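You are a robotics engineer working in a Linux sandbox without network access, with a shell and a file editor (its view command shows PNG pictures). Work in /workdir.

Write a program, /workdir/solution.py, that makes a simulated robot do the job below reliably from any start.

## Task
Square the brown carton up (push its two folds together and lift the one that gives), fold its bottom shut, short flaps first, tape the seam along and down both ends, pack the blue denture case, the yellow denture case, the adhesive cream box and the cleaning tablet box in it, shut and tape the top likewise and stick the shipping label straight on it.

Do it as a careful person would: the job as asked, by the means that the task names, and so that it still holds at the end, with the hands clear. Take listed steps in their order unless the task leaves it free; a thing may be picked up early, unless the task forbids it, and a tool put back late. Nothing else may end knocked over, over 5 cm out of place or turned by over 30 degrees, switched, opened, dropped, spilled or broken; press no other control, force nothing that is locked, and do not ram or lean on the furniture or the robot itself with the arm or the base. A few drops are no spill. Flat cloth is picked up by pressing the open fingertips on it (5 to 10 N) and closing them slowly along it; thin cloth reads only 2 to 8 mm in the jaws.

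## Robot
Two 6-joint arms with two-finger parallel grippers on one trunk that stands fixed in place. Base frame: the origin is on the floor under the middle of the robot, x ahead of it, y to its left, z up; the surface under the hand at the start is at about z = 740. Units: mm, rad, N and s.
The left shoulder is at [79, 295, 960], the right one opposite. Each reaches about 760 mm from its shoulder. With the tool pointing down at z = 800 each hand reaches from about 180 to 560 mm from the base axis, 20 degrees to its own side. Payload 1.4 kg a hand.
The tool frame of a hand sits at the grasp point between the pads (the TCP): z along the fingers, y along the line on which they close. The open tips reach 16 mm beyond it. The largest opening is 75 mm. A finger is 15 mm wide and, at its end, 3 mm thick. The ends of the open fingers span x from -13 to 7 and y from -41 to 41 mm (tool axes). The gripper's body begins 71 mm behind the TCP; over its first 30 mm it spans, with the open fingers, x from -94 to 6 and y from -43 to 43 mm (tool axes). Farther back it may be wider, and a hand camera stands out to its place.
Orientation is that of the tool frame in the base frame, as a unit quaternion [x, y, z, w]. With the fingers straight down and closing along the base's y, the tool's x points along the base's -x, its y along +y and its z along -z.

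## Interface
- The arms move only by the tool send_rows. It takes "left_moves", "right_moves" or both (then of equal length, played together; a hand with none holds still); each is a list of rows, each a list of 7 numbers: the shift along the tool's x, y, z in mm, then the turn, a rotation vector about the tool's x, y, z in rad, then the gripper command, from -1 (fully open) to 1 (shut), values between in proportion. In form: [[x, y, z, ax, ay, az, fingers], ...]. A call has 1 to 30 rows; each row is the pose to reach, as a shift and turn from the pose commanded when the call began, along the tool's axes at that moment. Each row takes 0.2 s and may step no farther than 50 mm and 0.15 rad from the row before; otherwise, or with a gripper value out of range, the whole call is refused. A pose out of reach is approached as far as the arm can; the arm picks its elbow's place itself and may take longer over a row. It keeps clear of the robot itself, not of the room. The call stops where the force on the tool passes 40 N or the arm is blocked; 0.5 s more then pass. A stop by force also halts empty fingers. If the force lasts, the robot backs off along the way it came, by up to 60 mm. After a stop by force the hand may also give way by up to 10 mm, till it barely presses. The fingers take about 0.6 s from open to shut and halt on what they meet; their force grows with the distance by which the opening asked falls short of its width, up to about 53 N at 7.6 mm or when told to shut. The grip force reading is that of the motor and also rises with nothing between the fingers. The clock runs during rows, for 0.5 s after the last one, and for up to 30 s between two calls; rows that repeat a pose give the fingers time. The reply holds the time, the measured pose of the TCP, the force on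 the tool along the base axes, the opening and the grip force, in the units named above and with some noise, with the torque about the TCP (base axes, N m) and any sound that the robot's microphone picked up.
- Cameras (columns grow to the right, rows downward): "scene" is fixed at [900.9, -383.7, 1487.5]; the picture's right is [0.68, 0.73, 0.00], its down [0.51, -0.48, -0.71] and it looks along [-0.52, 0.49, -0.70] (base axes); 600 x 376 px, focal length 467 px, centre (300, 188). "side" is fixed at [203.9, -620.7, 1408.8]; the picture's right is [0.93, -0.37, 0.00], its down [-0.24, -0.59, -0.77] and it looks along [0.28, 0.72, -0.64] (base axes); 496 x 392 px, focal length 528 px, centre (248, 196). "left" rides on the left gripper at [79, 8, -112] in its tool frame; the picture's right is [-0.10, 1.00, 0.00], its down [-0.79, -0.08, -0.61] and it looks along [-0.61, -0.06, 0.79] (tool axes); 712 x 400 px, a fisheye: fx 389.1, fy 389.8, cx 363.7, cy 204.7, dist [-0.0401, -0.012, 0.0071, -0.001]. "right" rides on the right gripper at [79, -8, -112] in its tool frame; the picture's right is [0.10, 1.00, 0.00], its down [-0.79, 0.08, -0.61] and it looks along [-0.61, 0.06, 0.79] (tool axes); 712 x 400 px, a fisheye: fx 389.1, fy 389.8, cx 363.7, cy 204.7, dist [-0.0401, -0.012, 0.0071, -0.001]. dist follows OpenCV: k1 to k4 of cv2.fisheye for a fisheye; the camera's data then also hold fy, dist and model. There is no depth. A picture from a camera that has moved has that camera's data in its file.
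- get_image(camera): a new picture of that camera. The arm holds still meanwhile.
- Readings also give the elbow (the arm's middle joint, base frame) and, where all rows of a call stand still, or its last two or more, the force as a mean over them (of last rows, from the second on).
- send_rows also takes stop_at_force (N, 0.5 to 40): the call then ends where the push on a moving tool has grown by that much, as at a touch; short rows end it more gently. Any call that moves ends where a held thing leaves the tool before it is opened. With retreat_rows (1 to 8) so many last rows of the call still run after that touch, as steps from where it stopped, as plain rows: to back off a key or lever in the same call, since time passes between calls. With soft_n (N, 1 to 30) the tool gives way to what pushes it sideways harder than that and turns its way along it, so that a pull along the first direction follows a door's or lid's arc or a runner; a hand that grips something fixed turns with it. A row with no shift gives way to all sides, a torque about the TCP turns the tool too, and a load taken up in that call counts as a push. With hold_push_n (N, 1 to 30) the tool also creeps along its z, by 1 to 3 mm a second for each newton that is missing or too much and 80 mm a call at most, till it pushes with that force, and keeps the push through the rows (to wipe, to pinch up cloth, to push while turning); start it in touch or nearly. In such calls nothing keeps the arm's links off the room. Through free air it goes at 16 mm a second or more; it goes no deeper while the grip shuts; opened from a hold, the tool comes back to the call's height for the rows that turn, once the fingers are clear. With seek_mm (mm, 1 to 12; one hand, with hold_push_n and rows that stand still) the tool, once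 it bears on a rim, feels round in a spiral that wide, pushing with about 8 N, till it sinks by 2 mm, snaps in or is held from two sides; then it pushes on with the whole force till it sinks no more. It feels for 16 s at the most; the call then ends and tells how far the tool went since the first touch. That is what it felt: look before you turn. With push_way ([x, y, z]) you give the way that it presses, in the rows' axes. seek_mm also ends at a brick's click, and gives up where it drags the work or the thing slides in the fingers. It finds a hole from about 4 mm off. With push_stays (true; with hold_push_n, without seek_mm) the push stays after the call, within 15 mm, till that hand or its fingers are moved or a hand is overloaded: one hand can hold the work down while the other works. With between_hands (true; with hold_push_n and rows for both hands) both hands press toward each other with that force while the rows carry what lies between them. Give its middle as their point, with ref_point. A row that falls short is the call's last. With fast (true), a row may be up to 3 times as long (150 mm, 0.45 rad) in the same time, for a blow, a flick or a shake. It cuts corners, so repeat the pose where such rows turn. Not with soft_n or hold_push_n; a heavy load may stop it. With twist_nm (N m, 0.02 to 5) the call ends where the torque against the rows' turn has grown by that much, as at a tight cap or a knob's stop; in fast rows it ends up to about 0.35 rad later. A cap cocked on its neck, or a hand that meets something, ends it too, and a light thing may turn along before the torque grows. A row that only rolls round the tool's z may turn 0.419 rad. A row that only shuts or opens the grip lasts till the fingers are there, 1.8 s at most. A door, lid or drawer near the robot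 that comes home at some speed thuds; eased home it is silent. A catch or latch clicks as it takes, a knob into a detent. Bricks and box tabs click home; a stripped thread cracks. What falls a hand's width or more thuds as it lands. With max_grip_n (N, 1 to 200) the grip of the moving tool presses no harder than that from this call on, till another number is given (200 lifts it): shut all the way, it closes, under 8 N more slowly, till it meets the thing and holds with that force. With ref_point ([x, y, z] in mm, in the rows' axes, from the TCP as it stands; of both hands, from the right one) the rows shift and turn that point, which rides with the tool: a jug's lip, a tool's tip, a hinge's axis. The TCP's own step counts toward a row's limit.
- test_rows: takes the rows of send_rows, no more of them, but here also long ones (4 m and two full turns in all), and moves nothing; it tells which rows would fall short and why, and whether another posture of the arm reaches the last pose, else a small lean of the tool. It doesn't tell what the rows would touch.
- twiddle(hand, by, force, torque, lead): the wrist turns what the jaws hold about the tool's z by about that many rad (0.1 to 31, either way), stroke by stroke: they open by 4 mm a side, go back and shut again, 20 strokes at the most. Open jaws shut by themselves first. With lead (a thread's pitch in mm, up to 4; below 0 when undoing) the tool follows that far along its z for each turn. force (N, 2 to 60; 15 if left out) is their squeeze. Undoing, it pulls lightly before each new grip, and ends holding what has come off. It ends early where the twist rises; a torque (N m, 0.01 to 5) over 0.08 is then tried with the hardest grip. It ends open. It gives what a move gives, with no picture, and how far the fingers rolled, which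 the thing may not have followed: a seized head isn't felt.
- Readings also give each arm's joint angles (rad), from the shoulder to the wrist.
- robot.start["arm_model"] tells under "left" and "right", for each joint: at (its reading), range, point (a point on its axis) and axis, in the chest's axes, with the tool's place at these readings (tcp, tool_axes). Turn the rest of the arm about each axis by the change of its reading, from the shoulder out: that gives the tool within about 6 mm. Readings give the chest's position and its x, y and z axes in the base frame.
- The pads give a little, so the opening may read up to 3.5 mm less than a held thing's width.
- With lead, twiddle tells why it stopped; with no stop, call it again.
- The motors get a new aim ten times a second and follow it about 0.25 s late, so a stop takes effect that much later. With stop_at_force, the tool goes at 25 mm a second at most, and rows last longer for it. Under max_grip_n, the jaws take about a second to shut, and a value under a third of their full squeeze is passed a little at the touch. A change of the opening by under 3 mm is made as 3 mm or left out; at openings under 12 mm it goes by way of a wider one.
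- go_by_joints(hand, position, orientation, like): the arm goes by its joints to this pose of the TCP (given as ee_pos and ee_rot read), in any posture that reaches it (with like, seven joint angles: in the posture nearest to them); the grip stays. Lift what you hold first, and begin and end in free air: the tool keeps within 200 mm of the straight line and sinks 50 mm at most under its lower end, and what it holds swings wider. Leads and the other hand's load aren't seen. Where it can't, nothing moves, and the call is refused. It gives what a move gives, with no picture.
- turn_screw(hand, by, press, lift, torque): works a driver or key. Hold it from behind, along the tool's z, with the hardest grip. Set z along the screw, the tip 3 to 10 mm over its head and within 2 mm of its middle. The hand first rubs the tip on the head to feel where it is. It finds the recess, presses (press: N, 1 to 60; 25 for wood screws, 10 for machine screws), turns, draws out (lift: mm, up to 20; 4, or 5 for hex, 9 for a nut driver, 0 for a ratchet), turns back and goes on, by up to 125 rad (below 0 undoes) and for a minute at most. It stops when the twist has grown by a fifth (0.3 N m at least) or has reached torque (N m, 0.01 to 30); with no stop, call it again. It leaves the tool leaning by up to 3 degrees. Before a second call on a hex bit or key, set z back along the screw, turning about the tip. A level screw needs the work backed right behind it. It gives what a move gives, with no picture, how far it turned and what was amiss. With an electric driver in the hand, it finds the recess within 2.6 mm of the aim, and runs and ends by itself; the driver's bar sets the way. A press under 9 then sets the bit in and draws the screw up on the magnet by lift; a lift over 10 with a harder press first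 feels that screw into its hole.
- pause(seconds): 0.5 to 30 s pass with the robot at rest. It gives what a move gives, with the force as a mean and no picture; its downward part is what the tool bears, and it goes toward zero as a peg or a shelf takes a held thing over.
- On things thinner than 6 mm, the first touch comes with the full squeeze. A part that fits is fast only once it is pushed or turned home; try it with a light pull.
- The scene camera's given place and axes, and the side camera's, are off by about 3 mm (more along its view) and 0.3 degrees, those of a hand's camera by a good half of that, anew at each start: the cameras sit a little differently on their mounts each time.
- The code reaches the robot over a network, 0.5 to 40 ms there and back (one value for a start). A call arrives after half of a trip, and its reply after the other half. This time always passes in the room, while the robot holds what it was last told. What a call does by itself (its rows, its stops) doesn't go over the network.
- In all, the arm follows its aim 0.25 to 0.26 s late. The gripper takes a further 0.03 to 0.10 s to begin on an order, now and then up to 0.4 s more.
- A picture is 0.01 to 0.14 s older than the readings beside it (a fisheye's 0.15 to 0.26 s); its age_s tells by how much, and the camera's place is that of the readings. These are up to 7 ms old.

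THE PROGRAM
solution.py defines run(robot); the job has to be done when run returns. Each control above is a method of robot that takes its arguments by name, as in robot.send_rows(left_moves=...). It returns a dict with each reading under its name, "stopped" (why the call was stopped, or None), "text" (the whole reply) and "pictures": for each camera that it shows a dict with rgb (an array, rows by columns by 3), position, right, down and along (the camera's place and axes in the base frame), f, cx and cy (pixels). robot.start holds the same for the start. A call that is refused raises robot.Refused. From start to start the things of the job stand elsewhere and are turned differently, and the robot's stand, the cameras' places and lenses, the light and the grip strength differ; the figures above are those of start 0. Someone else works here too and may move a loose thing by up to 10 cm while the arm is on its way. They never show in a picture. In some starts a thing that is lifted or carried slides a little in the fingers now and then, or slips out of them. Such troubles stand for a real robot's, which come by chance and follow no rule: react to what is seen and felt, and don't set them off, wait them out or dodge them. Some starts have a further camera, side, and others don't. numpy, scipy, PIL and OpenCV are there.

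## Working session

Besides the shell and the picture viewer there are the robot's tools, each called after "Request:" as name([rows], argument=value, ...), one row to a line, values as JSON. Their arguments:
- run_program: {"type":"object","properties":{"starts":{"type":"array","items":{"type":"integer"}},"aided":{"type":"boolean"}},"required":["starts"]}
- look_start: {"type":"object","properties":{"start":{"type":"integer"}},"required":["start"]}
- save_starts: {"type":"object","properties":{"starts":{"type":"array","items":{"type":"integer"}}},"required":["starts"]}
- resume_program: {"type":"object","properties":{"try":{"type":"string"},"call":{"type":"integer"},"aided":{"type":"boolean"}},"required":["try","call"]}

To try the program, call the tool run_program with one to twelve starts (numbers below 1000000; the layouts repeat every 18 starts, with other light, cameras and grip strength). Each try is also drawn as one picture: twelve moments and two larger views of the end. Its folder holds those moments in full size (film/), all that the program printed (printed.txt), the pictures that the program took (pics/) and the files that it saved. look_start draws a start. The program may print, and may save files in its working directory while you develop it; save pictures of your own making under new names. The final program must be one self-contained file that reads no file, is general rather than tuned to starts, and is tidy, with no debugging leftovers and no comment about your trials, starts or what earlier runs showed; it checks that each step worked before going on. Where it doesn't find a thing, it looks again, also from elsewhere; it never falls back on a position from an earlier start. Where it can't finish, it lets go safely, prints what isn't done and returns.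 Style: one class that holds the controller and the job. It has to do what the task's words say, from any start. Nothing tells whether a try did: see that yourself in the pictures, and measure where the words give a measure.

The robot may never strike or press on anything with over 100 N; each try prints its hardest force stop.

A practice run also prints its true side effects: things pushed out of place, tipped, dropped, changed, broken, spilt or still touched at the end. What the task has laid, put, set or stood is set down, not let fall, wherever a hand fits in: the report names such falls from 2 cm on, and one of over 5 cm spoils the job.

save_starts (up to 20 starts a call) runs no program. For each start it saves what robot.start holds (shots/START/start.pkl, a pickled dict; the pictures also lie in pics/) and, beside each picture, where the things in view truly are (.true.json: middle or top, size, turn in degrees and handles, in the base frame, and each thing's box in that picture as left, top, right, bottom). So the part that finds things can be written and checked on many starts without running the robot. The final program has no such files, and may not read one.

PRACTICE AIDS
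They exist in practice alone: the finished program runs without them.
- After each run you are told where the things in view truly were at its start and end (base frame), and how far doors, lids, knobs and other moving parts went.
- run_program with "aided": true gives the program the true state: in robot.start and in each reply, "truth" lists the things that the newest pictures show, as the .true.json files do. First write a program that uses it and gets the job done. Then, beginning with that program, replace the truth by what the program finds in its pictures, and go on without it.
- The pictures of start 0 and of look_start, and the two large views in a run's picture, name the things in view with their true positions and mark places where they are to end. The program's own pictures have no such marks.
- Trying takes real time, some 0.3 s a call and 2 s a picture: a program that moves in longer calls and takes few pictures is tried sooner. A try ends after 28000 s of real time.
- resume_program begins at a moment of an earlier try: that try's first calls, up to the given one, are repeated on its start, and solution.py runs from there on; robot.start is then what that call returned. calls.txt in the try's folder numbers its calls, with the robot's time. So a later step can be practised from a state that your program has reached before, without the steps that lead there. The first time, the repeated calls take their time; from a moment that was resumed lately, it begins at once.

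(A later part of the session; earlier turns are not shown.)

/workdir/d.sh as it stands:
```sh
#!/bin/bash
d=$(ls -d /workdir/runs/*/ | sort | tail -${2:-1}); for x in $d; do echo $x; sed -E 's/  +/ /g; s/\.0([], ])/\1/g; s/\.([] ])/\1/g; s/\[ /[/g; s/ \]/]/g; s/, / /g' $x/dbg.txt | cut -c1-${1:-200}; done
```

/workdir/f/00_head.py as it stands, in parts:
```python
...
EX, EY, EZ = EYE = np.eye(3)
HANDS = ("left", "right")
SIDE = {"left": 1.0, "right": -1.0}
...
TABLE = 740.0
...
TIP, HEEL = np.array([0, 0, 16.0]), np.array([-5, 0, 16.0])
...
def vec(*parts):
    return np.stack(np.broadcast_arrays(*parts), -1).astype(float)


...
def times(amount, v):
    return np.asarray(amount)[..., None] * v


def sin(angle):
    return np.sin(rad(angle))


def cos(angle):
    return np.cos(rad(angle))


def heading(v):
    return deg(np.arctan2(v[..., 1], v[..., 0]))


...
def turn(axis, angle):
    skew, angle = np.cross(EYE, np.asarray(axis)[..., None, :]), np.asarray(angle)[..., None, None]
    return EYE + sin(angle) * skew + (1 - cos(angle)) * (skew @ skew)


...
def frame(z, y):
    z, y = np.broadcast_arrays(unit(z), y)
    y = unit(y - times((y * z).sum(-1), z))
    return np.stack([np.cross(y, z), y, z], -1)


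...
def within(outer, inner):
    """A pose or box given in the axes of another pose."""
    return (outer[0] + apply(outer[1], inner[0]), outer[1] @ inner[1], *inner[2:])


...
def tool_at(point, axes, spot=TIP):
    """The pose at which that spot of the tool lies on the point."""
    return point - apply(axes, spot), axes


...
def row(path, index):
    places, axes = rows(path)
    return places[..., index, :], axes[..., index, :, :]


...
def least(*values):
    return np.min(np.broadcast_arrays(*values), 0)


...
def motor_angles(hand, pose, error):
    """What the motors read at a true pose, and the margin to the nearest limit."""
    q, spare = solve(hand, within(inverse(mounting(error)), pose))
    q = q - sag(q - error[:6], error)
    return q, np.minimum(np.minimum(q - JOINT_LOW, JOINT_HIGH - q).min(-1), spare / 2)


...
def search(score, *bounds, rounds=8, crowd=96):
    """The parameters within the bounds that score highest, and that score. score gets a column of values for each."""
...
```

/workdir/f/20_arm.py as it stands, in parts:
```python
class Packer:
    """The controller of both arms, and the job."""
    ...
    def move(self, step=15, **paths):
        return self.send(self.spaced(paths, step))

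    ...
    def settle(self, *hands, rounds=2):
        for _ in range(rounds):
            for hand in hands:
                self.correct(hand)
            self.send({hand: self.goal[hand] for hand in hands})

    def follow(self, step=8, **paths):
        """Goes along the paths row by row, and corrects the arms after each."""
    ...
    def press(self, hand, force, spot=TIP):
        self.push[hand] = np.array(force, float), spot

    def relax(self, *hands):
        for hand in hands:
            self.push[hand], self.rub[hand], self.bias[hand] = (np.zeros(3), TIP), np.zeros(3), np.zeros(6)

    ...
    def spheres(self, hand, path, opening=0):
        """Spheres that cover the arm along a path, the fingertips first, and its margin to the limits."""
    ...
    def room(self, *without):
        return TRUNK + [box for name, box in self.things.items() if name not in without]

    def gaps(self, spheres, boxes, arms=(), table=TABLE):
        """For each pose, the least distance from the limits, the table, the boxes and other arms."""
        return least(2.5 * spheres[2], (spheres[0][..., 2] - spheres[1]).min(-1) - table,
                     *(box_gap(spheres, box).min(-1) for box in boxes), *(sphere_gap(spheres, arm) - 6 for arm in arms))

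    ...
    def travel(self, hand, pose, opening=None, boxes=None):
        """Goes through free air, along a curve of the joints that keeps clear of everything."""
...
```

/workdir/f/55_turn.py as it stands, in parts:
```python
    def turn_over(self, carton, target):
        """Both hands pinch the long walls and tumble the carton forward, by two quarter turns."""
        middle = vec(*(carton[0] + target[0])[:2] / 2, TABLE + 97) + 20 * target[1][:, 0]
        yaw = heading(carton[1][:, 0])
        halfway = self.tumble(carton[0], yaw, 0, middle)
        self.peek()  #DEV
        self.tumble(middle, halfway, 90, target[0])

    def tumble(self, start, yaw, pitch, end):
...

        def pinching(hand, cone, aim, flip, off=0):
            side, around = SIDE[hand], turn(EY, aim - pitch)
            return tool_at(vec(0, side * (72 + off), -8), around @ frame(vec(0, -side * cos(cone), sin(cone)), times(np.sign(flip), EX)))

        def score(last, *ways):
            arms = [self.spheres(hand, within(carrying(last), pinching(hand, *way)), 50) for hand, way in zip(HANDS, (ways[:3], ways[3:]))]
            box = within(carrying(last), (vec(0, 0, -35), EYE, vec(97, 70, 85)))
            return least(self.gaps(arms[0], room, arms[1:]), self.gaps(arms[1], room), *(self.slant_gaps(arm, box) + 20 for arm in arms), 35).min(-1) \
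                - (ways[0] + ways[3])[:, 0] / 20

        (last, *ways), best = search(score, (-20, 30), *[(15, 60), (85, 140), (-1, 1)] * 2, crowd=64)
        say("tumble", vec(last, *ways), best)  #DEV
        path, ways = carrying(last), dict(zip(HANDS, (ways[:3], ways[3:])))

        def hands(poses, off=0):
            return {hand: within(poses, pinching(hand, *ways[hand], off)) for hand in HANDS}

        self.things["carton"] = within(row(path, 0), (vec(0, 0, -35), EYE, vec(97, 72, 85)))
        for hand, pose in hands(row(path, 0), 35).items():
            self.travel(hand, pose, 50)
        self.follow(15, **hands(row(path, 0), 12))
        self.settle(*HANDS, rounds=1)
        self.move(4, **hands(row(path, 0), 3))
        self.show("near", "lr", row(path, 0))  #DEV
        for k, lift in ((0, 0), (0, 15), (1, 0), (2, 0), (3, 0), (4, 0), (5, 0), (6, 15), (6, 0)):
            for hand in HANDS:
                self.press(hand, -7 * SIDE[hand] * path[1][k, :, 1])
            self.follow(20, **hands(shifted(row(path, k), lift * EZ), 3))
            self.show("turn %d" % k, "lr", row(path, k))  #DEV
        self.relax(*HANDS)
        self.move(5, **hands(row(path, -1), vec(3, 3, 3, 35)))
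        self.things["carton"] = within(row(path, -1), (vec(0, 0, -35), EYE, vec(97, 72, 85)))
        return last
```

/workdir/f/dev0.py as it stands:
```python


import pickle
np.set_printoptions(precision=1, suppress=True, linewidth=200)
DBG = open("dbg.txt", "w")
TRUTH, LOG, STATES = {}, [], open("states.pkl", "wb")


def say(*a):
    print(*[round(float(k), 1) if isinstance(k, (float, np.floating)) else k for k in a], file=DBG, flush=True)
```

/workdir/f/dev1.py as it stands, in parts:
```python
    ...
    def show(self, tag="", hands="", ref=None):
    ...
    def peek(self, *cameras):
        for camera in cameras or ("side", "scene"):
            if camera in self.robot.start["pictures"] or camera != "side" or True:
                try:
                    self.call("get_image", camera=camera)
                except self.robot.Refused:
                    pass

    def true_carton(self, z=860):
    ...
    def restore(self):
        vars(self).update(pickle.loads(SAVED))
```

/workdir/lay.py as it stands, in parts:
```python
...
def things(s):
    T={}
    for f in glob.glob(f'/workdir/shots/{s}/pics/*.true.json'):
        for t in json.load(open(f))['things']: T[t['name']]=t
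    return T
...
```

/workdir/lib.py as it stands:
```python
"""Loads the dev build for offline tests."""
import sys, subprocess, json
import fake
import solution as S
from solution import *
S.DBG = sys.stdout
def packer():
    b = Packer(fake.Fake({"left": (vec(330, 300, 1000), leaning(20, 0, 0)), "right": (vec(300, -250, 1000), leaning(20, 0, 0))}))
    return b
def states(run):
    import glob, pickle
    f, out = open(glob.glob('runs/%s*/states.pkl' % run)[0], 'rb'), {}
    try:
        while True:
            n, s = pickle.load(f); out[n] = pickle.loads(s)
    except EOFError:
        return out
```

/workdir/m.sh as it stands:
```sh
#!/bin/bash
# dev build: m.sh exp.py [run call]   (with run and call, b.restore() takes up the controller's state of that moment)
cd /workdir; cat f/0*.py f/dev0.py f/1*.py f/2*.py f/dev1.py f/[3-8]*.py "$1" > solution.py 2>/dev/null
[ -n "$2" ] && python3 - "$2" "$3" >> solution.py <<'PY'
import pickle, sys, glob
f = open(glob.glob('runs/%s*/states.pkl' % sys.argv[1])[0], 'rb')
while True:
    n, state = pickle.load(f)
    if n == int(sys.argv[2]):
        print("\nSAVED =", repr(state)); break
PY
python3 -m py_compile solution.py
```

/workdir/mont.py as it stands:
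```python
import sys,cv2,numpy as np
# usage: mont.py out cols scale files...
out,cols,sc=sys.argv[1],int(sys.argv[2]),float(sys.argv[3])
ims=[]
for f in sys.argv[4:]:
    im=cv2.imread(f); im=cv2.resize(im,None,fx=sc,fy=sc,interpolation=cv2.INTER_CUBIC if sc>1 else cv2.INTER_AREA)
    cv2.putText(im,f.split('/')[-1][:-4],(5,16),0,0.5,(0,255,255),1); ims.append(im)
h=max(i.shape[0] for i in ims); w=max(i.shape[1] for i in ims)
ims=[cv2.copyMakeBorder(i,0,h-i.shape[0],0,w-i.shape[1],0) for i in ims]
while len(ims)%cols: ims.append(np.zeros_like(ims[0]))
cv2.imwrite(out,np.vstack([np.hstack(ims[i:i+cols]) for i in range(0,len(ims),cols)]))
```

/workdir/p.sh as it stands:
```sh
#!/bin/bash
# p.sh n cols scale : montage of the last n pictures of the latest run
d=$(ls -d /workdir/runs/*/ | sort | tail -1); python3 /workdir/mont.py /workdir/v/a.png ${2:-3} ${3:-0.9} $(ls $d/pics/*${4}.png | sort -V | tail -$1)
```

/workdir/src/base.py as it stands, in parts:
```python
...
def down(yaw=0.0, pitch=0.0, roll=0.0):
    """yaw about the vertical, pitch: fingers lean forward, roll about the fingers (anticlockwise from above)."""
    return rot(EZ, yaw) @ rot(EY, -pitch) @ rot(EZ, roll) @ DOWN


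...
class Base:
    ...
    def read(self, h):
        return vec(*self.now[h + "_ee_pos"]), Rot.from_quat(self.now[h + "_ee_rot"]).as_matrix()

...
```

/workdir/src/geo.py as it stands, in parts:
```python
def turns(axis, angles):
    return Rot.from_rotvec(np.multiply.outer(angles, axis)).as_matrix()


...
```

```bash
cd /workdir
python3 - <<'E'
s=open('f/55_turn.py').read()
s=s.replace('''        def pinching(hand, cone, aim, flip, off=0):
            side, around = SIDE[hand], turn(EY, aim - pitch)
            return tool_at(vec(0, side * (72 + off), -8), around @ frame(vec(0, -side * cos(cone), sin(cone)), times(np.sign(flip), EX)))''','''        def pinching(hand, cone, aim, off=0):
            return tool_at(vec(0, SIDE[hand] * (72 + off), -10), turn(EY, aim - pitch) @ turn(EX, SIDE[hand] * (90 - cone)))''')
s=s.replace("ways[:3], ways[3:]","ways[:2], ways[2:]").replace("ways[3])","ways[2])").replace("(15, 60), (85, 140), (-1, 1)]","(20, 40), (85, 140)]").replace("way)), 50)","way)))").replace("pose, 50)","pose, 0)").replace("-7 * SIDE","-12 * SIDE")
open('f/55_turn.py','w').write(s)
E
grep -n -B3 -A3 get_image runs/056_start5/calls.txt | sed -n '/^3[78]/p' | head -12
cat > x4.py <<'E'


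def run(robot):
    b = Packer(robot); b.restore()
    b.turn_over(b.true_carton(859), (vec(385, 45, 790), turn(EZ, 30)))
    b.peek(); b.show("end")
E
./m.sh x4.py 056 384;  python3 fake.py 383 28 33 859
```

```text
379-379 466.5 s send_rows
380-380 468.2 s send_rows
381-381 469.7 s send_rows
382:382 469.7 s get_image
383:383 469.7 s get_image
384:384 469.8 s get_image
385:385 469.8 s get_image
386-386 475.4 s send_rows
387-387 479.5 s send_rows
388-388 484.9 s send_rows
tumble [  2.7  22.2 132.4  22.6 111.9] -22.9
tumble [-17.5  40.  113.4  29.4 117. ] 7.4
3 s
```

```bash
cd /workdir; cat > t_x.py <<'E'
from lib import *
b=packer(); b.restore()
for yaw,z in ((33,859),(15,859),(0,859),(0,837)):
  for aim in (100,115,130):
    c=vec(383,28,z),turn(EZ,yaw)
    out=[]
    for h in HANDS:
      p=within(c,tool_at(vec(0, SIDE[h] * 72, -10), turn(EY, aim) @ turn(EX, SIDE[h] * 55)))
      out+=[motor_angles(h,p,b.error[h])[0].round(), b.gaps(b.spheres(h,p),b.room("carton")).round()]
    print(yaw,z,aim,*out)
for z in (837,800):
  for aim in (190,205,220):
    c=vec(383,28,z),turn(EZ,0)
    out=[]
    for h in HANDS:
      p=within(c,tool_at(vec(0, SIDE[h] * 72, 0), turn(EY, aim) @ turn(EX, SIDE[h] * 55)))
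      out+=[motor_angles(h,p,b.error[h])[0].round(), b.gaps(b.spheres(h,p),b.room("carton")).round()]
    print(z,aim,*out)
E
python3 t_x.py
```

```text
33 859 100 [  52.   41.  174. -122.  120.   11.] [-85.] [ 15.  39. 130. -63.  18. -11.] [-7.]
33 859 115 [ 46.  20. 174. -93. 111.  26.] [-23.] [ 16.  34. 120. -23.  21. -21.] [20.]
33 859 130 [ 39.   5. 172. -69.  99.  38.] [-29.] [ 17.  36. 107.   8.  25. -26.] [43.]
15 859 100 [  28.   41.  173. -122.   78.    6.] [-85.] [ 18.  36. 148. -88.  39.   1.] [-5.]
15 859 115 [ 24.  20. 171. -90.  72.  16.] [-6.] [ 18.  27. 143. -60.  38.   2.] [24.]
15 859 130 [ 20.   9. 165. -64.  65.  23.] [10.] [ 18.  24. 134. -33.  37.   3.] [54.]
0 859 100 [  14.   36.  164. -106.   49.    2.] [-46.] [  27.   36.  160. -102.   62.    5.] [-35.]
0 859 115 [ 13.  21. 160. -76.  47.   7.] [31.] [ 25.  24. 156. -76.  59.  12.] [29.]
0 859 130 [ 12.  14. 152. -49.  44.  10.] [54.] [ 23.  18. 149. -53.  54.  17.] [54.]
0 837 100 [  14.   45.  163. -114.   49.    2.] [-65.] [  27.   44.  158. -109.   62.    5.] [-51.]
0 837 115 [ 13.  29. 160. -84.  47.   7.] [11.] [ 25.  31. 156. -83.  59.  12.] [11.]
0 837 130 [ 12.  21. 153. -56.  44.  10.] [52.] [ 23.  24. 150. -60.  54.  17.] [49.]
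837 190 [  8.  37. 107.  31.  34.  13.] [40.] [ 16.  37. 107.  20.  35.  28.] [21.]
837 205 [ 8. 47. 93. 50. 33. 12.] [17.] [15. 46. 95. 39. 31. 27.] [-1.]
837 220 [ 8. 58. 80. 69. 31. 10.] [1.] [15. 57. 81. 59. 28. 24.] [-13.]
800 190 [  8.  43. 108.  25.  34.  13.] [4.] [ 16.  43. 108.  13.  35.  28.] [-12.]
800 205 [ 8. 52. 94. 45. 33. 12.] [-6.] [15. 52. 95. 33. 31. 27.] [-18.]
800 220 [ 8. 64. 79. 65. 31. 10.] [-24.] [15. 62. 80. 54. 28. 24.] [-33.]
```

```bash
cd /workdir; cat > f/55_turn.py <<'E'

    def turn_over(self, carton, place):
        """Both hands pinch the long walls, set the carton straight and tumble it forward by two quarter turns."""
        carton = self.tumble(carton, place, 0, 0, (0, 10))
        carton = self.tumble(carton, place + 30 * EX, 0, 90, (-40, -10))
        self.peek()  #DEV
        self.tumble(carton, place, 90, 180, (0, -34))

    def tumble(self, carton, place, first, last, spot):
        room, share, yaw = self.room("carton"), np.linspace(0, 1, 7), heading(carton[1][:, 1]) - 90
        pitches = first + share * (last - first)
        places = carton[0] + times(share, place - carton[0])
        places[:, 2] = TABLE + 97 * sin(pitches) + np.maximum(119 * cos(pitches), -50 * cos(pitches))
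        places[1:-1, 2] += 8

        def carrying(swing):
            return places, turn(EZ, yaw + share * (swing - yaw)) @ turn(EY, pitches)

        def pinching(hand, swing, cone, aim, off=0):
            point, axes = within(carrying(swing), (vec(spot[0], SIDE[hand] * (72 + off), spot[1]), turn(EY, aim - first - (pitches - first) / 6)))
            return tool_at(point, axes @ turn(EX, SIDE[hand] * (90 - cone)))

        def score(swing, *ways):
            arms = [self.spheres(hand, pinching(hand, swing, *way)) for hand, way in zip(HANDS, (ways[:2], ways[2:]))]
            return least(self.gaps(arms[0], room, arms[1:]), self.gaps(arms[1], room), 35).min(-1) - (ways[0] + ways[2] + 4 * abs(swing - straight))[:, 0] / 10

        straight = heading(place - 60 * EX) / 2
        (swing, *ways), best = search(score, (-25, 25), *[(20, 38), (85, 180)] * 2, crowd=64)
        say("tumble", vec(swing, *ways), best)  #DEV
        path, ways = carrying(swing), dict(zip(HANDS, (ways[:2], ways[2:])))

        def hands(k, off=1):
            return {hand: row(pinching(hand, swing, *ways[hand], off), k) for hand in HANDS}

        self.things["carton"] = within(row(path, 0), (vec(0, 0, -35), EYE, vec(97, 72, 85)))
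        for hand, pose in hands(0, 30).items():
            self.travel(hand, pose, 0)
        self.follow(15, **hands(0, 12))
        self.settle(*HANDS, rounds=1)
        self.move(4, **hands(0))
        self.show("near", "lr", row(path, 0))  #DEV
        for k in range(7):
            for hand in HANDS:
                self.press(hand, -7 * SIDE[hand] * path[1][k, :, 1])
            self.follow(20, **hands(k))
            self.show("turn %d" % k, "lr", row(path, k)); say("    pitch", pitches[k], TRUTH.get("brown carton", {}).get("foot_top_z"), within(row(path, k), (vec(0, 0, 42), EYE))[0])  #DEV
        self.relax(*HANDS)
        self.move(**hands([-1] * 3))
        self.move(6, **hands(-1, 30))
        self.things["carton"] = within(row(path, -1), (vec(0, 0, -35), EYE, vec(97, 72, 85)))
        return row(path, -1)
E
./m.sh x4.py 056 384;  python3 fake.py 383 28 33 859
```

```text
Traceback (most recent call last):
  File "/workdir/fake.py", line 34, in <module>
    S.run(R)
    ~~~~~^^^
  File "/workdir/solution.py", line 740, in run
    b.turn_over(b.true_carton(859), (vec(385, 45, 790), turn(EZ, 30)))
    ~~~~~~~~~~~^^^^^^^^^^^^^^^^^^^^^^^^^^^^^^^^^^^^^^^^^^^^^^^^^^^^^^^
  File "/workdir/solution.py", line 659, in turn_over
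    carton = self.tumble(carton, place, 0, 0, (0, 10))
  File "/workdir/solution.py", line 667, in tumble
    places = carton[0] + times(share, place - carton[0])
                                      ~~~~~~^~~~~~~~~~~
ValueError: setting an array element with a sequence. The requested array has an inhomogeneous shape after 2 dimensions. The detected shape was (2, 3) + inhomogeneous part.
```

Request:
resume_program(try="056_start5", call=384, aided=true)

```text
start 5: the program crashed; ended at 470 s after 2 calls; force stops 0; side effects: none; picture: runs/061_start5/film.png
truly, at the start (base frame, mm): blue denture case middle [568.0, 219.0, 758.0], turned -82.0 degrees; brown carton inside top [348.0, 178.0, 813.0], turned -86.0 degrees; yellow denture case middle [569.0, 84.0, 758.0], turned 11.0 degrees; adhesive cream box middle [366.0, -171.0, 752.0], turned 144.0 degrees; cleaning tablet box middle [573.0, -31.0, 757.0], turned -102.0 degrees; shipping label middle [530.0, -160.0, 815.0], turned -86.0 degrees; brown carton left bottom flap middle [308.0, 200.0, 748.0], turned to 0.0 degrees (shut 90.0, open 0.0); brown carton left wall middle [388.0, 206.0, 748.0], turned to 2.0 degrees (shut 90.0, open 0.0); brown carton front bottom flap middle [306.0, 175.0, 742.0], turned to 0.0 degrees (shut 90.0, open 0.0); brown carton left top flap middle [468.0, 211.0, 748.0], turned to 0.0 degrees (shut 90.0, open 0.0); brown carton front top flap middle [474.0, 187.0, 742.0], turned to 0.0 degrees (shut 90.0, open 0.0); brown carton back bottom flap middle [316.0, 35.0, 751.0], turned to 0.0 degrees (shut 90.0, open 0.0); brown carton back wall middle [400.0, 41.0, 751.0], turned to 178.0 degrees (shut 90.0, open 0.0); red tape gun middle [418.0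, 395.0, 769.0], turned 9.0 degrees; brown carton right bottom flap middle [322.0, 10.0, 744.0], turned to -0.0 degrees (shut 90.0, open 0.0); brown carton right wall middle [402.0, 16.0, 744.0], turned to 2.0 degrees (shut 90.0, open 0.0)
truly, at the end (base frame, mm): brown carton middle [345.0, 90.0, 859.0], turned -148.0 degrees; blue denture case middle [568.0, 218.0, 758.0], turned -82.0 degrees; brown carton inside top [384.0, 29.0, 901.0], turned -148.0 degrees; yellow denture case middle [569.0, 84.0, 758.0], turned 11.0 degrees; adhesive cream box middle [366.0, -171.0, 752.0], turned 144.0 degrees; cleaning tablet box middle [573.0, -31.0, 757.0], turned -102.0 degrees; shipping label middle [530.0, -160.0, 815.0], turned -86.0 degrees; red tape gun middle [427.0, 358.0, 769.0], turned -51.0 degrees; brown carton back bottom flap middle [397.0, -5.0, 906.0], turned to 90.3 degrees (shut 90.0, open 0.0); brown carton back wall middle [416.0, -35.0, 858.0], turned to 92.7 degrees (shut 90.0, open 0.0); brown carton right bottom flap middle [330.0, -6.0, 903.0], turned to 90.0 degrees (shut 90.0, open 0.0); brown carton left bottom flap middle [432.0, 62.0, 903.0], turned to 90.0 degrees (shut 90.0, open 0.0); brown carton front bottom flap middle [364.0, 60.0, 907.0], turned to 90.2 degrees (shut 90.0, open 0.0); brown carton left wall middle [463.0, 79.0, 859.0], turned to 87.3 degrees (shut 90.0, open 0.0); brown carton right wall middle [299.0, -24.0, 859.0], turned to 87.3 degrees (shut 90.0, open 0.0); brown carton back top flap middle [413.0, -30.0, 775.0], turned to 8.7 degrees (shut 90.0, open 0.0)
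truly, parts that move: brown carton left bottom flap turns from 90 (shut) to 0 (open) degrees: 0 at the start, 0 to 90 on the way, 90 at the end; brown carton left wall turns from 90 (shut) to 0 (open) degrees: 2 at the start, 2 to 87.3 on the way, 87.3 at the end; brown carton front bottom flap turns from 90 (shut) to 0 (open) degrees: 0 at the start, 0 to 90.3 on the way, 90.2 at the end; brown carton left top flap turns from 90 (shut) to 0 (open) degrees: 0 at the start, 0 to 0 on the way, 0 at the end; brown carton front top flap turns from 90 (shut) to 0 (open) degrees: 0 at the start, 0 to 0 on the way, 0 at the end; brown carton back bottom flap turns from 90 (shut) to 0 (open) degrees: 0 at the start, 0 to 90.3 on the way, 90.3 at the end; brown carton back wall turns from 90 (shut) to 0 (open) degrees: 178 at the start, 92.7 to 178 on the way, 92.7 at the end; brown carton right bottom flap turns from 90 (shut) to 0 (open) degrees: -0 at the start, -0 to 90 on the way, 90 at the end
Traceback (most recent call last):
  File "solution.py", line 740, in run
    b.turn_over(b.true_carton(859), (vec(385, 45, 790), turn(EZ, 30)))
    ~~~~~~~~~~~^^^^^^^^^^^^^^^^^^^^^^^^^^^^^^^^^^^^^^^^^^^^^^^^^^^^^^^
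  File "solution.py", line 659, in turn_over
    carton = self.tumble(carton, place, 0, 0, (0, 10))
  File "solution.py", line 667, in tumble
    places = carton[0] + times(share, place - carton[0])
                                      ~~~~~~^~~~~~~~~~~
ValueError: setting an array element with a sequence. The requested array has an inhomogeneous shape after 2 dimensions. The detected shape was (2, 3) + inhomogeneous part.
```

```bash
cd /workdir; ./d.sh 260 | sed -E 's/ [a-zA-Z]bf=(90|89)//g; s/ e \[[^]]*\] [0-9.]*//g' | awk '/pitch/{print; next}{printf "%s",$0}';  ./p.sh 4 4 0.8
```

```text
/workdir/runs/061_start5/
```

View /workdir/v/a.png

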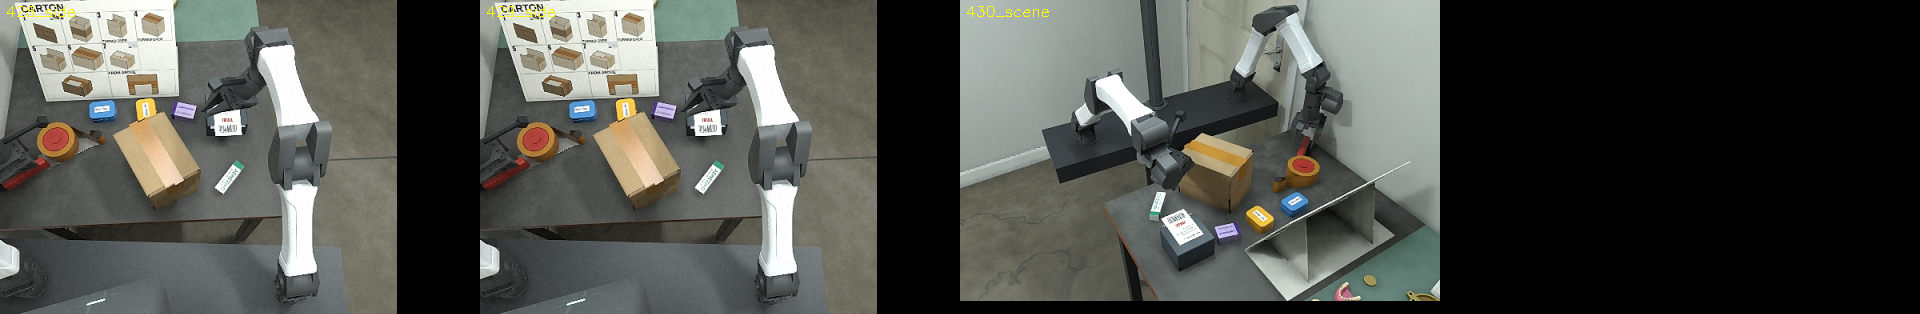

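```bash
cd /workdir; sed -i 's/(vec(385, 45, 790), turn(EZ, 30))/vec(385, 45, 790)/' x4.py; ./m.sh x4.py 056 384;  python3 fake.py 383 28 33 859
```

```text
tumble [  4.   28.8 178.4  20.  144.2] 30.1
    pitch 0.0 None [383.  28. 901.]
    pitch 0.0 None [383.3  30.8 909. ]
    pitch 0.0 None [383.7  33.7 909. ]
    pitch 0.0 None [384.   36.5 909. ]
    pitch 0.0 None [384.3  39.3 909. ]
    pitch 0.0 None [384.7  42.2 909. ]
    pitch 0.0 None [385.  45. 901.]
tumble [ -2.   20.  123.9  27.2 126. ] 24.6
    pitch 0.0 None [385.  45. 901.]
    pitch 15.0 None [400.9  45.6 928.6]
    pitch 30.0 None [416.   45.7 935.9]
    pitch 45.0 None [429.7  45.5 930.4]
    pitch 60.0 None [441.4  45.  912.5]
    pitch 75.0 None [450.6  44.3 883.4]
    pitch 90.0 None [457.   43.6 837. ]
tumble [-18.7  37.6 117.6  31.  122.2] 19.1
    pitch 90.0 None [457.   43.6 837. ]
    pitch 105.0 None [450.4  41.6 843.8]
    pitch 120.0 None [441.1  40.2 836. ]
    pitch 135.0 None [429.2  39.7 822.2]
    pitch 150.0 None [415.4  40.2 803.4]
    pitch 165.0 None [400.5  42.  780.8]
    pitch 180.0 None [385.  45. 748.]
5 s
```

```bash
cd /workdir && ls && wc -l f/* src/*
```

```text
__pycache__
b.sh
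cal.pkl
d.sh
dbg.txt
dev.py
e1.py
e10.py
e11.py
e12.py
e13.py
e14.py
e15.py
e2.py
e3.py
e4.py
e5.py
e6.py
e7.py
e8.py
e9.py
f
f1.py
f2.py
fake.py
kin.py
lay.py
lib.py
m.sh
mont.py
mv.py
okbad.pkl
p.sh
pics
plot.py
runs
shots
solution.py
src
start0
states.pkl
t_arm.py
t_ba.py
t_ba2.py
t_ba3.py
t_ba4.py
t_ba5.py
t_ba6.py
t_ba7.py
t_ba8.py
t_ba9.py
t_body.py
t_body2.py
t_body3.py
t_cal.py
t_cal2.py
t_cam.py
t_fix.py
t_fr.py
t_grip.py
t_gun.py
t_hold.py
t_ik.py
t_kp.py
t_pnp.py
t_reach.py
t_rect.py
t_tape.py
t_turn.py
t_x.py
v
x1.py
x2.py
x3.py
x4.py
x4h.py
z.py
  231 f/00_head.py
   41 f/05_things.py
  209 f/20_arm.py
   99 f/50_close.py
   51 f/55_turn.py
   29 f/60_gun.py
   10 f/dev0.py
   65 f/dev1.py
  289 src/base.py
  104 src/flaps.py
   80 src/fold.py
   85 src/geo.py
   44 src/gun.py
  207 src/see.py
   63 src/sq.py
    3 src/t5.py
  146 src/turn.py
 1756 total
```

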